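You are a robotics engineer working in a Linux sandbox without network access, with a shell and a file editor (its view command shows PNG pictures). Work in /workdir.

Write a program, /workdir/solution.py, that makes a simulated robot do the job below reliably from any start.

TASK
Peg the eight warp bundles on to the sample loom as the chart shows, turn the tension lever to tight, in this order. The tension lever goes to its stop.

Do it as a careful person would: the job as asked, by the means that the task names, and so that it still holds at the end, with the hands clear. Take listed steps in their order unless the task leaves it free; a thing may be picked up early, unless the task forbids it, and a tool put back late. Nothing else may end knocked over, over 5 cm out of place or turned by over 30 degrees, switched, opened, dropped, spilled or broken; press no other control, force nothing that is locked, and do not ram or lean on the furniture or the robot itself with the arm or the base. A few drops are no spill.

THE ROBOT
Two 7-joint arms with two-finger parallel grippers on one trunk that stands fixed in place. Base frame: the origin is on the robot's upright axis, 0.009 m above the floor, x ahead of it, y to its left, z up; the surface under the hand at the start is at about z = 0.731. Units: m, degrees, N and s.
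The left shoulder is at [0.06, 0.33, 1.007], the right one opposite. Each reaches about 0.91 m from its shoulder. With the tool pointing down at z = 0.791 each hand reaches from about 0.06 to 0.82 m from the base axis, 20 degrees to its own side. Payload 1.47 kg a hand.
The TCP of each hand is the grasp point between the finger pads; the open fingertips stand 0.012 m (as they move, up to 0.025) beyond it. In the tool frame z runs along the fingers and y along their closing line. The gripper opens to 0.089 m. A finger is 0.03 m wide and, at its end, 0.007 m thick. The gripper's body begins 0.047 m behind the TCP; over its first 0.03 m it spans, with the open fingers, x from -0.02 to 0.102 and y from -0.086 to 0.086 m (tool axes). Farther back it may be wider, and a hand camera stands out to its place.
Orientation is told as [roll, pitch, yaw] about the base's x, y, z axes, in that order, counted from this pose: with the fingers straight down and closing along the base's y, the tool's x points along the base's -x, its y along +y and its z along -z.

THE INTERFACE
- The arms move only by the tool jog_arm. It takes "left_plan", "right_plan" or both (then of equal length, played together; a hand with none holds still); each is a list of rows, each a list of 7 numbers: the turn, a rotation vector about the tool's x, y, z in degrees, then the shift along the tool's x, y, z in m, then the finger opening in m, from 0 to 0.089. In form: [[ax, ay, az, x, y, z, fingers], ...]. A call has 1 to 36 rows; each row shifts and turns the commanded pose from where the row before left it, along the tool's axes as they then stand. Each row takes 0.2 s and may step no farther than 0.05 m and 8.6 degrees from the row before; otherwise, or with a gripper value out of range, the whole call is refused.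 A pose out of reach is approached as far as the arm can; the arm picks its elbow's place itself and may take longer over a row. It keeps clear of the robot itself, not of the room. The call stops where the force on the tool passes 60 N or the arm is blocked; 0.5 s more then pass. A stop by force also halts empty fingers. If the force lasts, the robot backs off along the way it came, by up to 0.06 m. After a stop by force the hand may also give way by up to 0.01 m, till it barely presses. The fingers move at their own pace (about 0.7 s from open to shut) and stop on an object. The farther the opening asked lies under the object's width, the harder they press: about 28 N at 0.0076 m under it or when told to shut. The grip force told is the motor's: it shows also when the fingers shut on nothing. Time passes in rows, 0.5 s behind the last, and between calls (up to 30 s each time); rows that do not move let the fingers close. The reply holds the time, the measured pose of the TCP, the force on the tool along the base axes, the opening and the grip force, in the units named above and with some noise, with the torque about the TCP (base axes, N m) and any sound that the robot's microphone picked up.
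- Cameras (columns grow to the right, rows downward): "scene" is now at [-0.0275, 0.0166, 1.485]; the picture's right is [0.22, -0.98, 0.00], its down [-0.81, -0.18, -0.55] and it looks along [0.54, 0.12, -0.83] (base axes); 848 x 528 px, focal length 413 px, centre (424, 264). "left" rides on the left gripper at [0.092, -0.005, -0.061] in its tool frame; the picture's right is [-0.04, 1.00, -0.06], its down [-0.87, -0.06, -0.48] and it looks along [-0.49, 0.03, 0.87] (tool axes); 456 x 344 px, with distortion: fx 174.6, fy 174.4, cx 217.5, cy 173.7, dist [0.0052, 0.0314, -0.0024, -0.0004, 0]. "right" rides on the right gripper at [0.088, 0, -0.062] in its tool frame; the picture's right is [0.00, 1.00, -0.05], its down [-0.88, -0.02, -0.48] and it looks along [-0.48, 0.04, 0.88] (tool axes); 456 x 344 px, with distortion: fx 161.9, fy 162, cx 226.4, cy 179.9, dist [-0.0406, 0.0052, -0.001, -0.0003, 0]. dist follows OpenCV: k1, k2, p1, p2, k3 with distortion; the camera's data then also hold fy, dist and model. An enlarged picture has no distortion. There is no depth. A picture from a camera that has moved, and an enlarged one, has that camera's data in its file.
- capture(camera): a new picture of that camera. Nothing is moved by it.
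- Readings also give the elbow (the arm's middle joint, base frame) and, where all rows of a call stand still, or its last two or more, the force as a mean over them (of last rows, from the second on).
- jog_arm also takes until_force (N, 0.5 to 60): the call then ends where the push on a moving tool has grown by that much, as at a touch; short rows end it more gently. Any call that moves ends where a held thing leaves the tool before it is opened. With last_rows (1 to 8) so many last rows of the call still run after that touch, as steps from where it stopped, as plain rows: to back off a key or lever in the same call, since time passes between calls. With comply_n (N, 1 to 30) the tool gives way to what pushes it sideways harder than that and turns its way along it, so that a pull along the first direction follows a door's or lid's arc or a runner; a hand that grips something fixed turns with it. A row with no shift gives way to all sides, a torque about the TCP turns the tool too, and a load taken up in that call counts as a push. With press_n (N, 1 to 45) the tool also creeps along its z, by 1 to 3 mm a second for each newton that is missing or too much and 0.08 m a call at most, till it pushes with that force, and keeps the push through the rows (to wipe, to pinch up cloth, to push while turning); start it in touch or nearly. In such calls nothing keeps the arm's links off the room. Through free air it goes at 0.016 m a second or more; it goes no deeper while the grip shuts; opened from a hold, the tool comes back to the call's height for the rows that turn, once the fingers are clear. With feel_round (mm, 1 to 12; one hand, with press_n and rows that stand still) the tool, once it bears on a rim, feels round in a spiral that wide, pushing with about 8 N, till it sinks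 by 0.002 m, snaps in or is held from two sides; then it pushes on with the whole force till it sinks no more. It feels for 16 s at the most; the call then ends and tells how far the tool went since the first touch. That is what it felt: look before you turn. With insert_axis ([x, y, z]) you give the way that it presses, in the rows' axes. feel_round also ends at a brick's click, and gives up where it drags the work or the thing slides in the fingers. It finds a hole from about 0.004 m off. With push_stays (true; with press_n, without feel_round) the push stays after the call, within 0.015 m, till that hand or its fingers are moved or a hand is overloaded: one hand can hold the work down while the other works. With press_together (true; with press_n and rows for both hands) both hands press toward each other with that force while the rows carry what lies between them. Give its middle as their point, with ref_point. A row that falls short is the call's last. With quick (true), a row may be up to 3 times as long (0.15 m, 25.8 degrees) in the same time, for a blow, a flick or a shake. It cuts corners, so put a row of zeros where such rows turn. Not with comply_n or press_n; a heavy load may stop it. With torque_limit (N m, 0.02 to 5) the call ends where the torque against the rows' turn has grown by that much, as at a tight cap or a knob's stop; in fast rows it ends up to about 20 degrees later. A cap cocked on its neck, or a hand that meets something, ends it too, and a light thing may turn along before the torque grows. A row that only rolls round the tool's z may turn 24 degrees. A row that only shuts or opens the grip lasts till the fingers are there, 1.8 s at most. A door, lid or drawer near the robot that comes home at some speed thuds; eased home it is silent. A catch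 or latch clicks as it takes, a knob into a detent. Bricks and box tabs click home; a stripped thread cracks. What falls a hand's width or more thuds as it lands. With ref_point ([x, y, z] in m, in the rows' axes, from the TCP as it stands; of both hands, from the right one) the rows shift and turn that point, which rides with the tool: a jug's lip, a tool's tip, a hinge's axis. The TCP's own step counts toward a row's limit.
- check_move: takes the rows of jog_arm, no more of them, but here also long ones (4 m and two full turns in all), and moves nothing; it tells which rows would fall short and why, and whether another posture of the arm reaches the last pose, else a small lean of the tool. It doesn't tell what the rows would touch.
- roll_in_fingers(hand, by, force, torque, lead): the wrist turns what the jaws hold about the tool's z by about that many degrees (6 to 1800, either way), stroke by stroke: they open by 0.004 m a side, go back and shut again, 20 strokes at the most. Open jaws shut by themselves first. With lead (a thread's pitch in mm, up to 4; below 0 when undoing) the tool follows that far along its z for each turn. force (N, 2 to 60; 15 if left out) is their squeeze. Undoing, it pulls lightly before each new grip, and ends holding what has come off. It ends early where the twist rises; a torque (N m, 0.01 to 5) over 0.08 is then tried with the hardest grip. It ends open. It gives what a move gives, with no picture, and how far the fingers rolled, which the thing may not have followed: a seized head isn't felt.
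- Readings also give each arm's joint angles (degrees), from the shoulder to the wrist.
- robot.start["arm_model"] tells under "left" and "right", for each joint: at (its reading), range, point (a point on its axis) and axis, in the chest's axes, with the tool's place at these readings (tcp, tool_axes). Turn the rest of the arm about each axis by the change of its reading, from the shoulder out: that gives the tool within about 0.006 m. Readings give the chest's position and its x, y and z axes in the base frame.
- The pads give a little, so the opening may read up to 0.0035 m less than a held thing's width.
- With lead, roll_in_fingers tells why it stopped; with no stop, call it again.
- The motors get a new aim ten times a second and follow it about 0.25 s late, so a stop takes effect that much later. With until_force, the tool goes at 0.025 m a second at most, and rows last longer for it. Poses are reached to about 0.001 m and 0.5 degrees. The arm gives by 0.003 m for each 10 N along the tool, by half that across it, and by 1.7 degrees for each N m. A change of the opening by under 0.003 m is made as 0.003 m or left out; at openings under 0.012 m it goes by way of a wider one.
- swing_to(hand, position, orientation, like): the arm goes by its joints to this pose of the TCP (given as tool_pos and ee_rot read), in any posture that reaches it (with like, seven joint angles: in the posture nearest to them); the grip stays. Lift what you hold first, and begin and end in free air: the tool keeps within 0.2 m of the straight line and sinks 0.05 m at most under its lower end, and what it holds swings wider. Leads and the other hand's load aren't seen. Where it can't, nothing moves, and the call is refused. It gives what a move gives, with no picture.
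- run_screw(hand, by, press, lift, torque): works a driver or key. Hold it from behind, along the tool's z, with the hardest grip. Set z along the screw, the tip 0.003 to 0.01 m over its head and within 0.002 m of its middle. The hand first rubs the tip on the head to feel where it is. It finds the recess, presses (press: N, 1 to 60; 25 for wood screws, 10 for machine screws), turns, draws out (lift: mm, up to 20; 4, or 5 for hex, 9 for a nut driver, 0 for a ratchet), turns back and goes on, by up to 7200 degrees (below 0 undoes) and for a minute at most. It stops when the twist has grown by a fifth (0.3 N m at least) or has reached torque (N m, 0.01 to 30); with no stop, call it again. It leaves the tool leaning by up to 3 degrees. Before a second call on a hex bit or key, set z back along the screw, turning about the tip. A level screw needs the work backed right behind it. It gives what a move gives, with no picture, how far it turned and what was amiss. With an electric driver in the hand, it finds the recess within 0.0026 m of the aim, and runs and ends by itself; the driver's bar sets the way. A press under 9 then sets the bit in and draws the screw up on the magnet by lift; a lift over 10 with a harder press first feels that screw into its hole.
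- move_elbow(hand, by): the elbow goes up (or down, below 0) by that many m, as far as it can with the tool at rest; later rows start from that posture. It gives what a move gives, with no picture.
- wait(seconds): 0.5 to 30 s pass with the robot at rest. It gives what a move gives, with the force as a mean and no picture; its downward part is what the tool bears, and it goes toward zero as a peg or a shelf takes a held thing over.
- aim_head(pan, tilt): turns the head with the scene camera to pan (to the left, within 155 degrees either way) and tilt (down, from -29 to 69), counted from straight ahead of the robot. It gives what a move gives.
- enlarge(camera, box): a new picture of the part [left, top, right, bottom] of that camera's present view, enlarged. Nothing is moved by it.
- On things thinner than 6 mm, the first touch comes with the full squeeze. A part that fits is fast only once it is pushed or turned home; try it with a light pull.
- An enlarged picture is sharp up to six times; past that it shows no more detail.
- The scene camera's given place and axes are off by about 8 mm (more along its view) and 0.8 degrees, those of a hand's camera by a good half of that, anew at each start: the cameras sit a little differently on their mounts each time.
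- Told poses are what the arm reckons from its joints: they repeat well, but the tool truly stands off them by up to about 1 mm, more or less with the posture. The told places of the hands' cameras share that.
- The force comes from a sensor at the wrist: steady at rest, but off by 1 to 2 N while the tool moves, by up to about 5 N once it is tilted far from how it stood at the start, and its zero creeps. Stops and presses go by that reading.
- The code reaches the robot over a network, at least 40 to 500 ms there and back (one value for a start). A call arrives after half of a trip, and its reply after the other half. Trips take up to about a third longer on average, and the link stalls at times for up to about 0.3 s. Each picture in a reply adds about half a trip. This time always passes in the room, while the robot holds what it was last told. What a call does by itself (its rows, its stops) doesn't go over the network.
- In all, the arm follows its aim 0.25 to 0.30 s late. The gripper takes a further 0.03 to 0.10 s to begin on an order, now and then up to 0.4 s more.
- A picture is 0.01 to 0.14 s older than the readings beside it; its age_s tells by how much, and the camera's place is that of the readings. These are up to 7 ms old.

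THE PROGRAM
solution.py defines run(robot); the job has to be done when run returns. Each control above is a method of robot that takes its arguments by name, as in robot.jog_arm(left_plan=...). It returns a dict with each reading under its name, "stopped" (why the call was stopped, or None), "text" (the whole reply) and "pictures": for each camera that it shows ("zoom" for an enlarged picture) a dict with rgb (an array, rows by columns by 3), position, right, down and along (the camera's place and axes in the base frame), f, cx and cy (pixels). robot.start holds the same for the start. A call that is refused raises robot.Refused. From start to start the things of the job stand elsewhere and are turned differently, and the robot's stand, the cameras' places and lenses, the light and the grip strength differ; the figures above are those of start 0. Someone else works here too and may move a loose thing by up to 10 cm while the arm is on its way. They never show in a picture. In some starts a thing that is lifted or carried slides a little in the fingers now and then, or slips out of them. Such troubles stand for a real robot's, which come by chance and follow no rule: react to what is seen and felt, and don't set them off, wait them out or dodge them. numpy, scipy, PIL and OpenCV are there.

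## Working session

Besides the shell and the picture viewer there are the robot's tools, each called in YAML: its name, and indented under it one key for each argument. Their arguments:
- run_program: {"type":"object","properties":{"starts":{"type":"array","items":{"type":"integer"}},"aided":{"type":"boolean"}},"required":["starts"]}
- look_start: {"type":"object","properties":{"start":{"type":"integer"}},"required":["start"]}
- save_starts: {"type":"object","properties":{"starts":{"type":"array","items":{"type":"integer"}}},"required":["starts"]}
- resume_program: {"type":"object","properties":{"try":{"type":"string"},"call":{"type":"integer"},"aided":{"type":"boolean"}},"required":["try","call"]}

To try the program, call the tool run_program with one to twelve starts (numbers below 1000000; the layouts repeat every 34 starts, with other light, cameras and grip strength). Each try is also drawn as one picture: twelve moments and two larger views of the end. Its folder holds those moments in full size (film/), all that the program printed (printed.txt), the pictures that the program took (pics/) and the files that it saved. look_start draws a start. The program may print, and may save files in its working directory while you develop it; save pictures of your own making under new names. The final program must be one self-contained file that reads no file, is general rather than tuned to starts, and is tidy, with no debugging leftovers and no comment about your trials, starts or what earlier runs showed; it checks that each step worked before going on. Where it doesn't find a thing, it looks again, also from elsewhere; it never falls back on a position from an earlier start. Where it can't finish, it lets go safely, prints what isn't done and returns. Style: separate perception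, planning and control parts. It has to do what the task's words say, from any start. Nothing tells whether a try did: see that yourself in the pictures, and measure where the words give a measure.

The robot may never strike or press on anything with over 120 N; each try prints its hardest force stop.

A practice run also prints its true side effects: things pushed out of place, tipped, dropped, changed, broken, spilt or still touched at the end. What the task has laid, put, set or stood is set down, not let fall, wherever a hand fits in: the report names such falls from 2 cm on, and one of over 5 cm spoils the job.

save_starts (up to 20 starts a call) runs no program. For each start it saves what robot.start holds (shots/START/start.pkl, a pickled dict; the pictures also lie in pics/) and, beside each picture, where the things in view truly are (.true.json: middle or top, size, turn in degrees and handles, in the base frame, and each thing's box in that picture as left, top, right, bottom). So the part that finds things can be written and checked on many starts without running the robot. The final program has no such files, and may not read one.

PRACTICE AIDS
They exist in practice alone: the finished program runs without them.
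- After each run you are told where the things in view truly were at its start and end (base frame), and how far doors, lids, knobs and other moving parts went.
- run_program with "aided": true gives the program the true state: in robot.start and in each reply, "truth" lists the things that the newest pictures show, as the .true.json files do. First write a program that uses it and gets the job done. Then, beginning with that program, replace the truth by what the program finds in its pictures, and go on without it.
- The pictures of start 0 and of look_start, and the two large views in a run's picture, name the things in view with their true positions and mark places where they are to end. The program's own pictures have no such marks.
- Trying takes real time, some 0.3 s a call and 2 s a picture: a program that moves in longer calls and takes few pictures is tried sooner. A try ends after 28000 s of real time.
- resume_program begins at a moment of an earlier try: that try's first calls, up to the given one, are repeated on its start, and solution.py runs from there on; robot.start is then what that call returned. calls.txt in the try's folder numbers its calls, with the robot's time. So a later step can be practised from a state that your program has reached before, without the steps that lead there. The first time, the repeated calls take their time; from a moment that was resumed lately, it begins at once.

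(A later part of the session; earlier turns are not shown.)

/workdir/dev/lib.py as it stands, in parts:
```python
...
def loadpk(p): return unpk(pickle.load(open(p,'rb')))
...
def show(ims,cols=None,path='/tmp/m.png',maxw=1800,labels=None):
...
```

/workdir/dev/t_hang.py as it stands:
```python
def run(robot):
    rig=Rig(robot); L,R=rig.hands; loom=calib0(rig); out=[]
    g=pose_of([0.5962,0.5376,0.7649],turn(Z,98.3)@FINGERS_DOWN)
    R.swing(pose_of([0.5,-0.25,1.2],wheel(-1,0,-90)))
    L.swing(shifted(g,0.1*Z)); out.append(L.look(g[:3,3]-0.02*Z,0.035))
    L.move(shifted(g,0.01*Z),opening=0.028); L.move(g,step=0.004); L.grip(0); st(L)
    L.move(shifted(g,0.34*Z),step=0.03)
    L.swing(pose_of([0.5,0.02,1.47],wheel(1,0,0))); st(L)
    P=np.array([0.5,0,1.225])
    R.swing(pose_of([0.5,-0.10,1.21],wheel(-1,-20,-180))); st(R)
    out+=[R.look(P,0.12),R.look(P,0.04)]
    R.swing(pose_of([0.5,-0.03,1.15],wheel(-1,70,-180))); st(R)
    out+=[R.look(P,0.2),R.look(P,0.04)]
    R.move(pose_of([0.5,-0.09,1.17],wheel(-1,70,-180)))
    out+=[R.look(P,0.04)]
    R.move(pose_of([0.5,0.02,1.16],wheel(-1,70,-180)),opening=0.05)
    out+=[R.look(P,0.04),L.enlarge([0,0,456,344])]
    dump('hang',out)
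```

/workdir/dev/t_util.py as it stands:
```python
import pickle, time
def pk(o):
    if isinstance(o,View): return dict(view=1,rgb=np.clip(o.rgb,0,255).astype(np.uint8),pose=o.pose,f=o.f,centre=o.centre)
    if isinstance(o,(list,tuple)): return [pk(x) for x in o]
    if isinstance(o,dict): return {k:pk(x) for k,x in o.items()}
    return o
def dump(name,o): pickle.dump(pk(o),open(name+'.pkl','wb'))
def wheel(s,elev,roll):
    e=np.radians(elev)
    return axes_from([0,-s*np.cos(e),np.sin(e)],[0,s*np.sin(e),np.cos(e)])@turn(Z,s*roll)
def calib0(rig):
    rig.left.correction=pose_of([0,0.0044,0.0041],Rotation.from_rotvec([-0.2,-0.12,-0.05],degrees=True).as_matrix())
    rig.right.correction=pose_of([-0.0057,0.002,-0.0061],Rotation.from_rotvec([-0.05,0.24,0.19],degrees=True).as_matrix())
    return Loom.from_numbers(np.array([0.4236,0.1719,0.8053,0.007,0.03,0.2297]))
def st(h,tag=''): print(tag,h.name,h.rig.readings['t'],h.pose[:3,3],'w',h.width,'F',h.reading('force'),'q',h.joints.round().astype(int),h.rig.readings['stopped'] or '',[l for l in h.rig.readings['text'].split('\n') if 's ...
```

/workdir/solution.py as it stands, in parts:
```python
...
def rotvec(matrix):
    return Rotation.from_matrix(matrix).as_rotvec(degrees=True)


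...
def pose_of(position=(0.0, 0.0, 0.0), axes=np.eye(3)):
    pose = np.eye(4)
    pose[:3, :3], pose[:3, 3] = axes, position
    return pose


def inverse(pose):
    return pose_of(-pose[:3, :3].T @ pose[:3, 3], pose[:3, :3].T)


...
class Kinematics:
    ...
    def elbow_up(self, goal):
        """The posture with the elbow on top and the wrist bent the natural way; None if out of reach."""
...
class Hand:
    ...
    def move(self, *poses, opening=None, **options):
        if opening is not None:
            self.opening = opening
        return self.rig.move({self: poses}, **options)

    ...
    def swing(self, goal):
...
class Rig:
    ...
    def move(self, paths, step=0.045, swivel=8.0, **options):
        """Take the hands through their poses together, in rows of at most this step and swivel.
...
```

run_program:
  starts: [0]
  aided: true

```text
start 0: the program crashed; ended at 20 s after 12 calls; force stops 0; side effects: warp peg cream back is still touched; picture: runs/010_start0/film.png
truly, at the start (base frame, m): warp bundle middle [0.52, 0.491, 0.74]; warp peg middle [0.56, 0.601, 0.744], turned 131.0 degrees; warp peg middle [0.48, 0.381, 0.738], turned -49.0 degrees; warp bundle middle [0.532, -0.129, 0.74]; warp peg middle [0.502, -0.217, 0.744], turned 134.0 degrees; warp peg middle [0.532, -0.016, 0.738], turned 153.0 degrees; warp bundle middle [0.59, 0.553, 0.743]; warp peg middle [0.479, 0.535, 0.744], turned -97.0 degrees; warp peg middle [0.701, 0.548, 0.738], turned -150.0 degrees; warp bundle middle [0.602, -0.172, 0.744]; warp peg middle [0.496, -0.147, 0.744], turned 155.0 degrees; warp peg middle [0.709, -0.178, 0.738], turned 165.0 degrees; warp bundle middle [0.548, 0.341, 0.733]; warp peg middle [0.435, 0.363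, 0.738], turned 107.0 degrees; warp peg middle [0.669, 0.334, 0.738], turned -89.0 degrees; warp bundle middle [0.314, -0.078, 0.707]
truly, at the end (base frame, m): warp bundle middle [0.517, 0.484, 0.74]; warp peg middle [0.581, 0.569, 0.745], turned 86.0 degrees; warp peg middle [0.48, 0.381, 0.739], turned -49.0 degrees; warp bundle middle [0.532, -0.129, 0.74]; warp peg middle [0.502, -0.217, 0.744], turned 134.0 degrees; warp peg middle [0.532, -0.016, 0.738], turned 153.0 degrees; warp bundle middle [0.59, 0.543, 0.744]; warp peg middle [0.479, 0.535, 0.744], turned -97.0 degrees; warp peg middle [0.701, 0.548, 0.738], turned -150.0 degrees; warp bundle middle [0.602, -0.172, 0.744]; warp peg middle [0.496, -0.147, 0.744], turned 155.0 degrees; warp peg middle [0.709, -0.178, 0.738], turned 165.0 degrees; warp bundle middle [0.548, 0.341, 0.733]; warp peg middle [0.435, 0.363, 0.738], turned 107.0 degrees; warp peg middle [0.669, 0.334, 0.738], turned -89.0 degrees; warp bundle middle [0.314, -0.078, 0.707]
 left 10.3 [0.596  0.5375 0.7652] w 0.0156 F [ 0.1 -0.1  0. ] q [ -22   35    1  103    0   42 -103]  []
 left 16.2 [0.4996 0.0192 1.4705] w 0.0156 F [ 1.9 -3.7  2.3] q [  3   1   7  76  88  81 -76]  []
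 right 19.2 [ 0.4995 -0.0991  1.2098] w 0.0889 F [-0.2  0.6 -0.8] q [  2  -8  -1 110  70  85  79]  []
Traceback (most recent call last):
  File "solution.py", line 501, in call
    reply = getattr(self.robot, control)(**arguments)
Refused: it found no way there; nothing moved

The above exception was the direct cause of the following exception:

Traceback (most recent call last):
  File "solution.py", line 563, in run
    R.swing(pose_of([0.5,-0.03,1.15],wheel(-1,70,-180))); st(R)
    ~~~~~~~^^^^^^^^^^^^^^^^^^^^^^^^^^^^^^^^^^^^^^^^^^^^^
  File "solution.py", line 446, in swing
    reply = self.rig.call("swing_to", hand=self.name, position=goal[:3, 3].tolist(),
  File "solution.py", line 503, in call
    raise Trouble(f"{control} was refused: {refusal}") from refusal
<run_path>.Trouble: swing_to was refused: it found no way there; nothing moved
```

```bash
cd /workdir; python3 -c "
exec(open('dev/lib.py').read())
d=loadpk(sorted(glob.glob('runs/*/hang.pkl'))[-1]); show([v.rgb for v in d],4)"
```

```text
Traceback (most recent call last):
  File "<string>", line 3, in <module>
    d=loadpk(sorted(glob.glob('runs/*/hang.pkl'))[-1]); show([v.rgb for v in d],4)
             ~~~~~~~~~~~~~~~~~~~~~~~~~~~~~~~~~~~~^^^^
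IndexError: list index out of range
```

View /tmp/m.png

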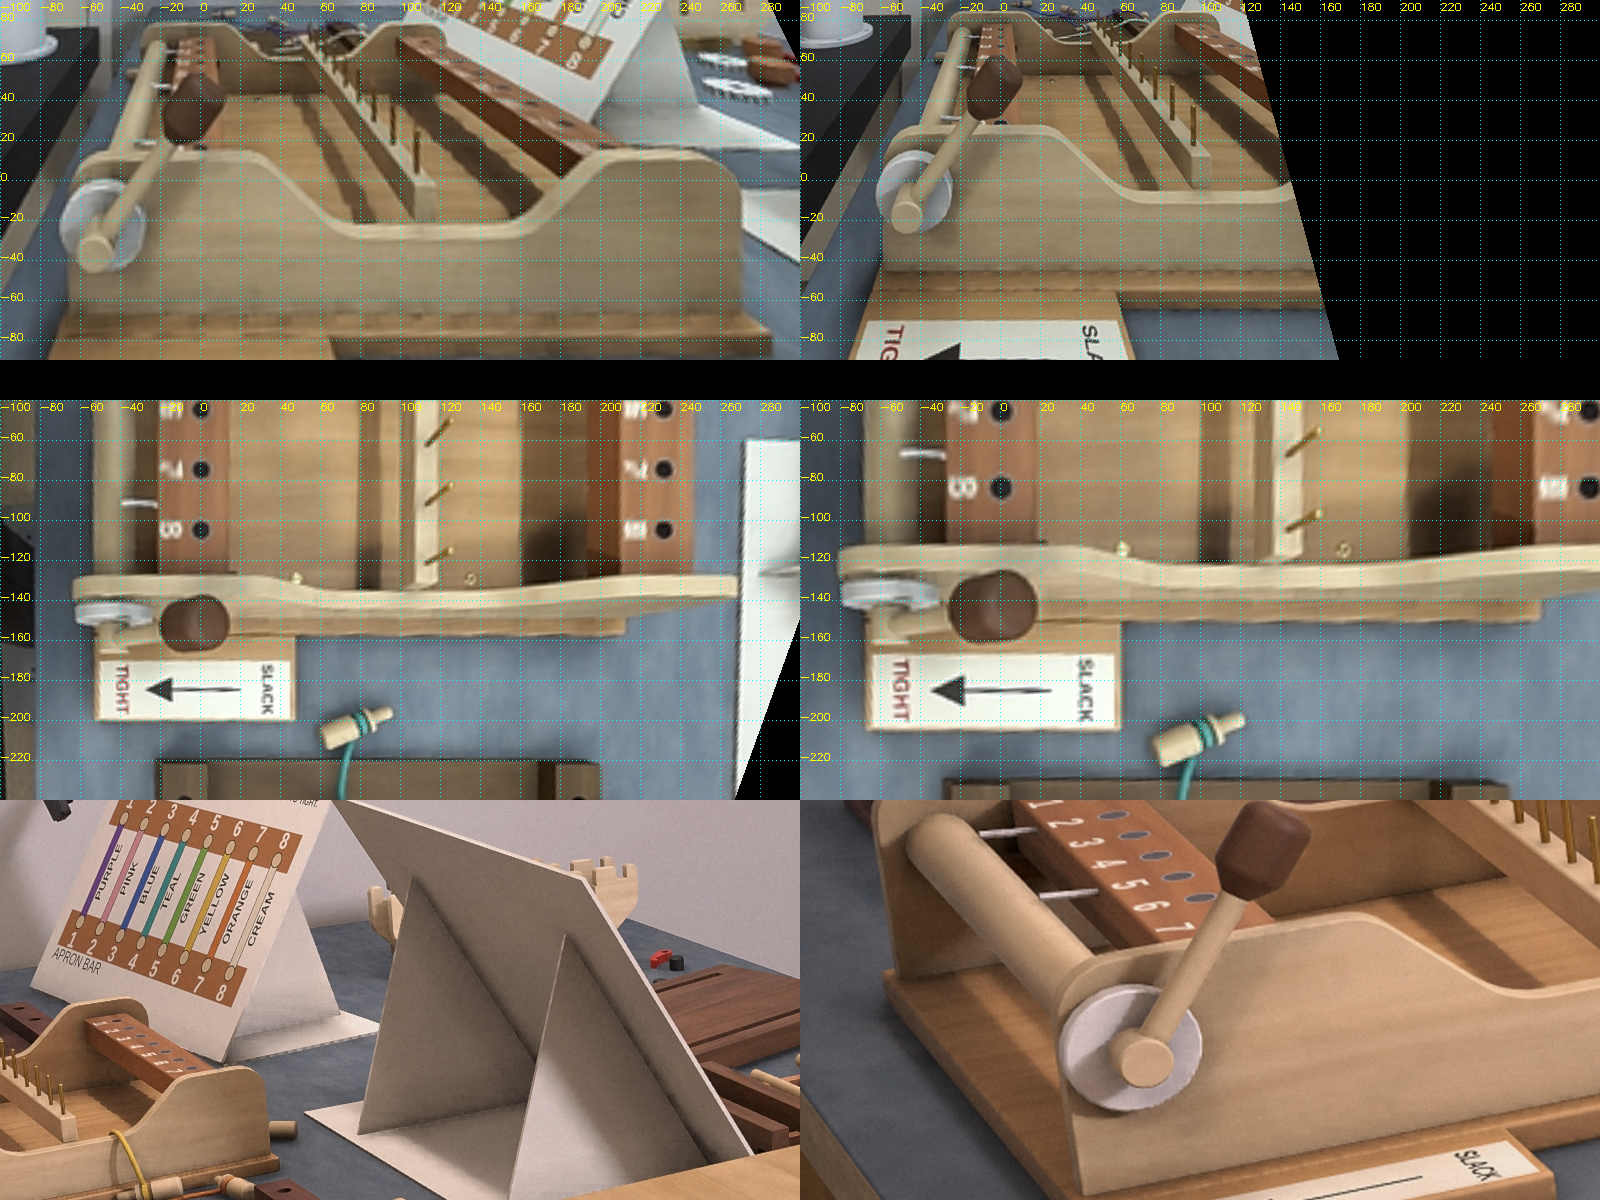

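```bash
cd /workdir; python3 - <<'EOF'
s=open('dev/t_hang.py').read()
s=s.replace("    R.swing(pose_of([0.5,-0.03,1.15],wheel(-1,70,-180))); st(R)\n","""    for x,z,e in [(0.5,1.15,70),(0.5,1.1,70),(0.5,1.15,85),(0.5,1.2,85),(0.55,1.15,85),(0.45,1.15,85)]:
        w=inverse(R.aim)@pose_of([x,-0.03,z],wheel(-1,e,-180))
        print(x,z,e,R.kinematics.elbow_up(R.aim@w),robot.check_move(right_plan=[np.r_[rotvec(w[:3,:3]),w[:3,3],0.089].tolist()])['text'][:200])
    R.move(pose_of([0.5,-0.03,1.15],wheel(-1,70,-180))); st(R)
""")
open('dev/t_hang.py','w').write(s)
EOF
sed -i '1i np.set_printoptions(precision=4, suppress=True, linewidth=200)' dev/t_util.py
cat src/[a-p]_*.py dev/t_util.py dev/t_hang.py > solution.py
```

```text
(no output)
```

run_program:
  starts: [0]
  aided: true

```text
start 0: the program ran to its end; ended at 28 s after 25 calls; force stops 0; side effects: warp peg cream back is still touched; picture: runs/011_start0/film.png
truly, at the start (base frame, m): warp bundle middle [0.52, 0.491, 0.74]; warp peg middle [0.56, 0.601, 0.744], turned 131.0 degrees; warp peg middle [0.48, 0.381, 0.738], turned -49.0 degrees; warp bundle middle [0.532, -0.129, 0.74]; warp peg middle [0.502, -0.217, 0.744], turned 134.0 degrees; warp peg middle [0.532, -0.016, 0.738], turned 153.0 degrees; warp bundle middle [0.59, 0.553, 0.743]; warp peg middle [0.479, 0.535, 0.744], turned -97.0 degrees; warp peg middle [0.701, 0.548, 0.738], turned -150.0 degrees; warp bundle middle [0.602, -0.172, 0.744]; warp peg middle [0.496, -0.147, 0.744], turned 155.0 degrees; warp peg middle [0.709, -0.178, 0.738], turned 165.0 degrees; warp bundle middle [0.548, 0.341, 0.733]; warp peg middle [0.435, 0.363, 0.738], turned 107.0 degrees; warp peg middle [0.669, 0.334, 0.738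], turned -89.0 degrees; warp bundle middle [0.314, -0.078, 0.707]
truly, at the end (base frame, m): warp bundle middle [0.518, 0.487, 0.74]; warp peg middle [0.574, 0.58, 0.745], turned -97.0 degrees; warp peg middle [0.48, 0.381, 0.738], turned -49.0 degrees; warp bundle middle [0.532, -0.129, 0.74]; warp peg middle [0.502, -0.217, 0.744], turned 134.0 degrees; warp peg middle [0.532, -0.016, 0.738], turned 153.0 degrees; warp bundle middle [0.591, 0.548, 0.744]; warp peg middle [0.479, 0.535, 0.744], turned -97.0 degrees; warp peg middle [0.701, 0.548, 0.738], turned -150.0 degrees; warp bundle middle [0.602, -0.172, 0.744]; warp peg middle [0.496, -0.147, 0.744], turned 155.0 degrees; warp peg middle [0.709, -0.178, 0.738], turned 165.0 degrees; warp bundle middle [0.548, 0.341, 0.733]; warp peg middle [0.435, 0.363, 0.738], turned 107.0 degrees; warp peg middle [0.669, 0.334, 0.738], turned -89.0 degrees; warp bundle middle [0.314, -0.078, 0.707]
 left 10.1 [0.596  0.5377 0.7653] w 0.0156 F [-0.4  0.   0.1] q [ -22   35    0  103    0   42 -103]  []
 left 15.9 [0.4997 0.0194 1.4703] w 0.0156 F [ 2.  -3.6  2.4] q [  3   1   7  76  88  80 -77]  []
 right 18.8 [ 0.5003 -0.0998  1.2091] w 0.0889 F [ 0.2  0.5 -0.4] q [  2  -7  -1 110  70  85  79]  []
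0.5 1.15 70 [ 22.3127  34.8026   0.     120.7159 148.0745 143.2524  39.8417] every row is in reach
0.5 1.1 70 [ 21.6521  42.8889   0.     117.5043 143.8028 147.4319  35.3868] every row is in reach
0.5 1.15 85 [ 31.0853  42.0053   0.     113.9636 170.5182 153.0584  50.3177] every row is in reach
0.5 1.2 85 None every row is in reach
0.55 1.15 85 None every row is in reach
0.45 1.15 85 [ 33.8928  37.4608   0.     123.6305 168.9056 157.9171  45.675 ] every row is in reach
 right 23.8 [ 0.5001 -0.0301  1.1506] w 0.0889 F [-0.2  0.2 -1.1] q [  8  36  14 119 137 139  32]  []
```

```bash
cd /workdir; rm /tmp/m.png; python3 -c "
exec(open('dev/lib.py').read())
d=loadpk(sorted(glob.glob('runs/*/hang.pkl'))[-1]); show([v.rgb for v in d],4)"
```

```text
(no output)
```

View /tmp/m.png

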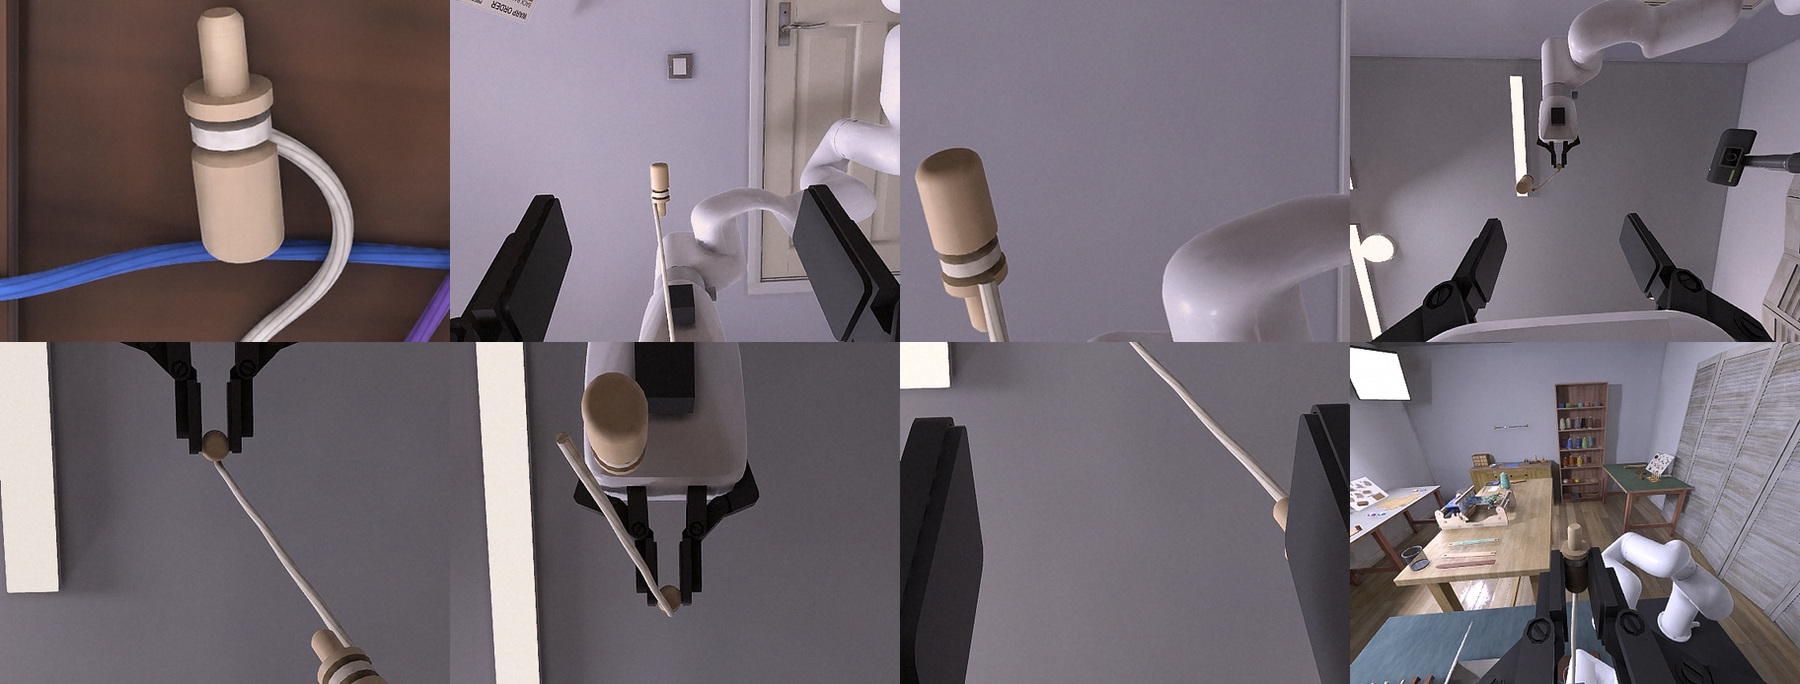

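```bash
cd /workdir && ls -la src dev runs | head -120 && wc -l src/*
```

```text
dev:
total 40
drwxr-xr-x 2 agent agent 4096 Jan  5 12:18 .
drwxr-xr-x 9 agent agent 4096 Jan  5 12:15 ..
-rw-r--r-- 1 agent agent 3911 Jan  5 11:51 base.py
-rw-r--r-- 1 agent agent 1489 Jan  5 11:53 cam.py
-rw-r--r-- 1 agent agent 1388 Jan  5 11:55 kin1.py
-rw-r--r-- 1 agent agent 2583 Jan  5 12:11 lib.py
-rwxr-xr-x 1 agent agent  589 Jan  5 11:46 mont.py
-rw-r--r-- 1 agent agent 1220 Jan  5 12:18 t_hang.py
-rw-r--r-- 1 agent agent 3560 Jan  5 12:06 t_survey.py
-rw-r--r-- 1 agent agent 1139 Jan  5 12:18 t_util.py

runs:
total 112
drwxr-xr-x 28 agent agent 4096 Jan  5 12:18 .
drwxr-xr-x  9 agent agent 4096 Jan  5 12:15 ..
drwxr-xr-x  3 agent agent 4096 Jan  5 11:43 002_start1
drwxr-xr-x  4 agent agent 4096 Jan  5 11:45 003_start0
drwxr-xr-x  4 agent agent 4096 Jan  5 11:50 004_start0
drwxr-xr-x  4 agent agent 4096 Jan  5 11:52 005_start0
drwxr-xr-x  4 agent agent 4096 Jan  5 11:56 006_start0
drwxr-xr-x  4 agent agent 4096 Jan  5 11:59 007_start0
drwxr-xr-x  4 agent agent 4096 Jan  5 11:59 007_start1
drwxr-xr-x  4 agent agent 4096 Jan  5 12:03 008_start0
drwxr-xr-x  4 agent agent 4096 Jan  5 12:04 008_start1
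drwxr-xr-x  4 agent agent 4096 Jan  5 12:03 008_start10
drwxr-xr-x  4 agent agent 4096 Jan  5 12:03 008_start11
drwxr-xr-x  4 agent agent 4096 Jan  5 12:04 008_start2
drwxr-xr-x  4 agent agent 4096 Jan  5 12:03 008_start3
drwxr-xr-x  4 agent agent 4096 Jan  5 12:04 008_start4
drwxr-xr-x  4 agent agent 4096 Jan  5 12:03 008_start5
drwxr-xr-x  4 agent agent 4096 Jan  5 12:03 008_start6
drwxr-xr-x  4 agent agent 4096 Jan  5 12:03 008_start7
drwxr-xr-x  4 agent agent 4096 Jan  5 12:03 008_start8
drwxr-xr-x  4 agent agent 4096 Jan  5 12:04 008_start9
drwxr-xr-x  4 agent agent 4096 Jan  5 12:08 009_start10
drwxr-xr-x  4 agent agent 4096 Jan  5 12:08 009_start4
drwxr-xr-x  4 agent agent 4096 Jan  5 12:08 009_start6
drwxr-xr-x  4 agent agent 4096 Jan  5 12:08 009_start7
drwxr-xr-x  4 agent agent 4096 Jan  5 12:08 009_start8
drwxr-xr-x  4 agent agent 4096 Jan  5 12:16 010_start0
drwxr-xr-x  4 agent agent 4096 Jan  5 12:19 011_start0

src:
total 36
drwxr-xr-x 2 agent agent 4096 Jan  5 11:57 .
drwxr-xr-x 9 agent agent 4096 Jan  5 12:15 ..
-rw-r--r-- 1 agent agent 2391 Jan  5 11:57 a_head.py
-rw-r--r-- 1 agent agent 3393 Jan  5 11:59 b_view.py
-rw-r--r-- 1 agent agent 6030 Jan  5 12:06 c_loom.py
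-rw-r--r-- 1 agent agent 3186 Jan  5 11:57 m_kin.py
-rw-r--r-- 1 agent agent 6650 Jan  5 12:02 p_rig.py
   92 src/a_head.py
   90 src/b_view.py
  138 src/c_loom.py
   59 src/m_kin.py
  157 src/p_rig.py
  536 total
```

```bash
cd /workdir && cat src/a_head.py src/b_view.py src/c_loom.py
```

```text
"""Warp the sample loom as its chart shows, then pull the tension lever to tight.

One hand lifts a bundle off the table. Its pegs hang head down, so each hand in turn catches one
from below, along the peg's axis. Both hands then lay the cord into its lane and press the pegs home.
Lengths are in metres and angles in degrees; poses are 4 x 4 matrices in the base frame.
"""
import itertools
from dataclasses import dataclass, field

import cv2
import numpy as np
from scipy import ndimage, optimize
from scipy.spatial import cKDTree
from scipy.spatial.transform import Rotation

X, Y, Z = np.eye(3)


# ======================================================================================
# Geometry
# ======================================================================================

def norm(v):
    return np.linalg.norm(v, axis=-1)


def unit(v):
    v = np.asarray(v, float)
    return v / np.maximum(np.linalg.norm(v, axis=-1, keepdims=True), 1e-12)


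def turn(axis, degrees):
    return Rotation.from_rotvec(unit(axis) * degrees, degrees=True).as_matrix()


def rotvec(matrix):
    return Rotation.from_matrix(matrix).as_rotvec(degrees=True)


def wrap(degrees):
    return (degrees + 180.0) % 360.0 - 180.0


def heading(v):
    return np.degrees(np.arctan2(v[1], v[0]))


def angle_between(a, b):
    return np.degrees(np.arccos(np.clip(unit(a) @ unit(b), -1.0, 1.0)))


def pose_of(position=(0.0, 0.0, 0.0), axes=np.eye(3)):
    pose = np.eye(4)
    pose[:3, :3], pose[:3, 3] = axes, position
    return pose


def inverse(pose):
    return pose_of(-pose[:3, :3].T @ pose[:3, 3], pose[:3, :3].T)


def apply(pose, points):
    return np.asarray(points, float) @ pose[:3, :3].T + pose[:3, 3]


def shifted(pose, by):
    return pose_of(pose[:3, 3] + by, pose[:3, :3])


def at_height(pose, z):
    return shifted(pose, (z - pose[2, 3]) * Z)


def blend(a, b, share):
    between = Rotation.from_rotvec(share * rotvec(a[:3, :3].T @ b[:3, :3]), degrees=True).as_matrix()
    return pose_of(a[:3, 3] + share * (b[:3, 3] - a[:3, 3]), a[:3, :3] @ between)


def axes_from(z, x):
    """Right-handed axes with this z and an x as near as can be to the one given."""
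    z = unit(z)
    y = unit(np.cross(z, x))
    return np.column_stack([np.cross(y, z), y, z])


def lattice(*ticks):
    return np.stack(np.meshgrid(*ticks, indexing="ij"), -1)


FINGERS_DOWN = axes_from(-Z, -X)


# ======================================================================================
# Perception: pictures
# ======================================================================================

@dataclass
class View:
    """A picture without distortion; the pose's axes are its right, down and along."""
    rgb: np.ndarray
    pose: np.ndarray
    f: float
    centre: np.ndarray

    @property
    def eye(self):
        return self.pose[:3, 3]

    def seen_from(self, pose):
        return View(self.rgb, pose, self.f, self.centre)

    def project(self, points):
        local = (np.asarray(points, float) - self.eye) @ self.pose[:3, :3]
        return self.f * local[..., :2] / np.maximum(local[..., 2:], 1e-4) + self.centre

    def rays(self, pixels):
        flat = (np.asarray(pixels, float) - self.centre) / self.f
        return unit(np.concatenate([flat, np.ones_like(flat[..., :1])], -1) @ self.pose[:3, :3].T)

    def on_level(self, pixels, z):
        rays = self.rays(pixels)
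        return self.eye + rays * ((z - self.eye[2]) / rays[..., 2])[..., None]

    def shows(self, points, margin=0.0):
        pixels = self.project(points)
        return np.all((pixels >= margin) & (pixels <= np.array(self.rgb.shape[1::-1]) - 1 - margin), -1)

    def colours(self, points):
        """Colours seen at a two-dimensional array of points."""
        return sample(self.rgb, self.project(points))


def sample(image, pixels):
    return cv2.remap(image, np.clip(pixels, -9.0, 9999.0).astype(np.float32), None, cv2.INTER_LINEAR,
                     borderMode=cv2.BORDER_REPLICATE)


def blur(image, sigma):
    return cv2.GaussianBlur(image.astype(np.float32), (0, 0), sigma)


def disc(radius):
    ticks = np.arange(-int(radius), int(radius) + 1)
    return (norm(lattice(ticks, ticks)) <= radius).astype(np.uint8)


def peaks(score, spacing, least):
    """Row and column of the local maxima, best first."""
    found = np.argwhere((score >= ndimage.maximum_filter(score, spacing)) & (score > least))
    return found[np.argsort(-score[tuple(found.T)])]


def camera_pose(picture):
    axes = np.column_stack([picture["right"], picture["down"], picture["along"]])
    return pose_of(picture["position"], Rotation.from_matrix(axes).as_matrix())


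def view_of(picture):
    return View(picture["rgb"].astype(np.float32), camera_pose(picture), float(picture["f"]),
                np.array([picture["cx"], picture["cy"]]) - 0.5)


def stitch(whole, parts):
    """One sharp view from a wide picture and enlargements of its parts, evened out in exposure."""
    scale = min(part.f for part in parts) / whole.f

    def spread(view, image):
        zoom = scale * whole.f / view.f
        matrix = np.column_stack([zoom * np.eye(2), scale * whole.centre - zoom * view.centre])
        return cv2.warpAffine(image, matrix, tuple(int(scale * (n - 1)) for n in whole.rgb.shape[1::-1]))

    base = spread(whole, whole.rgb)
    rgb = base.copy()
    for part in parts:
        inside = cv2.erode(spread(part, np.ones(part.rgb.shape[:2], np.float32)), disc(3)) > 0.99
        sharp = spread(part, part.rgb)[inside]
        ranks = np.linspace(1, 99, 15)
        levels = [np.r_[0.0, np.percentile(pixels, ranks), 400.0] for pixels in (sharp, base[inside])]
        rgb[inside] = np.interp(sharp, *levels)
    return View(rgb, whole.pose, scale * whole.f, scale * whole.centre)


# ======================================================================================
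# Perception: the loom
# ======================================================================================

LANES = 8
APRON, BACK = 0, 1
HOLE_RADIUS = 0.005
USUAL_PITCH = 0.03
ROUGH_BAR_HEIGHT = 0.80


@dataclass
class Loom:
    """Its frame lies on the apron bar's top amid the holes, x toward the back bar, y toward lane 1."""
    frame: np.ndarray
    pitch: float
    span: float

    @staticmethod
    def from_numbers(numbers):
        return Loom(pose_of(numbers[:3], turn(Z, np.degrees(numbers[3]))), *numbers[4:6])

    def numbers(self):
        return np.r_[self.frame[:3, 3], np.radians(self.yaw), self.pitch, self.span]

    @property
    def yaw(self):
        return heading(self.frame[:3, 0])

    @property
    def holes(self):
        """Indexed by bar and lane."""
        across = np.outer((LANES - 1) / 2 - np.arange(LANES), Y) * self.pitch
        return apply(self.frame, np.stack([across, across + self.span * X]))

    def point(self, x, y, z):
        return apply(self.frame, [x, y, z])

    def local(self, points):
        return apply(inverse(self.frame), points)


def centre_hole(view, guess):
    """The middle of the round hole near this point, on the point's level; None if there is none.

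    A hole's bush may mirror the light, so it is told from the wood by any change of colour.
    """
    angles = np.linspace(0.0, 2 * np.pi, 32, endpoint=False)
    spokes = np.column_stack([np.cos(angles), np.sin(angles), 0 * angles])
    radii = np.linspace(0.001, 0.0075, 53)
    terms = np.column_stack([spokes[:, :2], np.ones(len(spokes))])
    for _ in range(3):
        if not view.shows(guess + radii[-1] * spokes).all():
            return None
        rgb = view.colours(guess + spokes[:, None] * radii[:, None])
        change = norm(rgb - np.median(rgb[:, -6:], (0, 1)))
        contrast = np.median(change[:, :12])
        wood = (change < 0.5 * contrast) & (radii > 0.002)
        wood[:, -1] = True
        edge = radii[wood.argmax(1)]
        fit = np.linalg.lstsq(terms, edge, rcond=None)[0]
        guess = guess + [fit[0], fit[1], 0.0]
    is_round = np.std(edge - terms @ fit) < 0.0004 and abs(fit[2] - HOLE_RADIUS) < 0.0012
    return guess if is_round and contrast > 15 else None


def hole_spots(view, middle, reach):
    """Points of the level through `middle` that look like holes."""
    ticks = np.arange(-reach, reach, 0.001)
    points = middle + lattice(ticks, ticks, [0.0])[:, :, 0]
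    rgb = view.colours(points)
    greyness = cv2.morphologyEx(blur(rgb[..., 0] - rgb[..., 2], 1.0), cv2.MORPH_BLACKHAT, disc(7.5))
    spots = [centre_hole(view, points[i, j]) for i, j in peaks(blur(greyness, 2.0) * view.shows(points), 9, 10.0)[:250]]
    return np.array([spot for spot in spots if spot is not None]).reshape(-1, 3)


def find_loom(view, middle):
    """The loom as two parallel rows of eight evenly spaced holes; None if they are not in view."""
    spots = hole_spots(view, middle, 0.36)
    if len(spots) < 2 * LANES - 2:
        return None
    tree = cKDTree(spots)
    rows = []
    for left, right in itertools.permutations(spots, 2):
        if 0.17 < norm(left - right) < 0.26 and abs(wrap(heading(left - right) - 90.0)) < 50.0:
            hits = np.sum(tree.query(np.linspace(left, right, LANES))[0] < 0.002)
            if hits >= LANES - 1:
                rows.append((hits, (left + right) / 2, left - right))
    best, most = None, 0
    for (hits, apron, across), (more_hits, back, _) in itertools.permutations(rows, 2):
        frame = pose_of(apron, turn(Z, heading(across) - 90.0))
        span, offset, _ = apply(inverse(frame), back)
        if 0.17 < span < 0.29 and abs(offset) < 0.012 and hits + more_hits > most:
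            scale = USUAL_PITCH * (LANES - 1) / norm(across)
            frame[:3, 3] = view.eye + scale * (apron - view.eye)
            best, most = Loom(frame, USUAL_PITCH, scale * span), hits + more_hits
    return best


def sight_holes(view, loom):
    """Pairs of a hole's flat index and its pixel, for the holes found near where they should be."""
    expected = loom.holes.reshape(-1, 3)
    spots = hole_spots(view, expected.mean(0), 0.19)
    if len(spots) < 4:
        return []
    tree = cKDTree(spots)
    offsets = [d for d in (spots[:, None] - expected).reshape(-1, 3) if norm(d) < 0.025] + [np.zeros(3)]
    offset = max(offsets, key=lambda d: np.sum(tree.query(expected + d)[0] < 0.008) - 30 * norm(d))
    gaps, nearest = tree.query(expected + offset)
    return [(k, view.project(spots[nearest[k]])) for k in np.flatnonzero(gaps < 0.011)]


def adjust(loom, sightings):
    """Fit the loom and the error of each camera's mount to holes sighted from many sides.

    sightings maps a camera to pairs of a view and what sight_holes found in it.
    Returns the loom, each camera's correction and the typical miss in metres.
    """
    def corrections(numbers):
        return {camera: pose_of(six[:3], Rotation.from_rotvec(six[3:]).as_matrix())
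                for camera, six in zip(sightings, numbers[6:].reshape(-1, 6))}

    def misses(numbers):
        holes = Loom.from_numbers(numbers).holes.reshape(-1, 3)
        result = []
        for camera, correction in corrections(numbers).items():
            for view, found in sightings[camera]:
                points = holes[[k for k, _ in found]]
                error = view.seen_from(view.pose @ correction).project(points) - [pixel for _, pixel in found]
                result.append((error * norm(points - view.eye)[:, None] / view.f).ravel())
        return np.concatenate(result)

    spread = np.tile([0.004] * 3 + [0.01] * 3, len(sightings))
    fit = optimize.least_squares(lambda n: np.r_[misses(n) / 0.001, (n[4] - USUAL_PITCH) / 0.0003, n[6:] / spread],
                                 np.r_[loom.numbers(), 0 * spread], loss="soft_l1", x_scale=0.001)
    return Loom.from_numbers(fit.x), corrections(fit.x), float(np.median(np.abs(misses(fit.x))))
```

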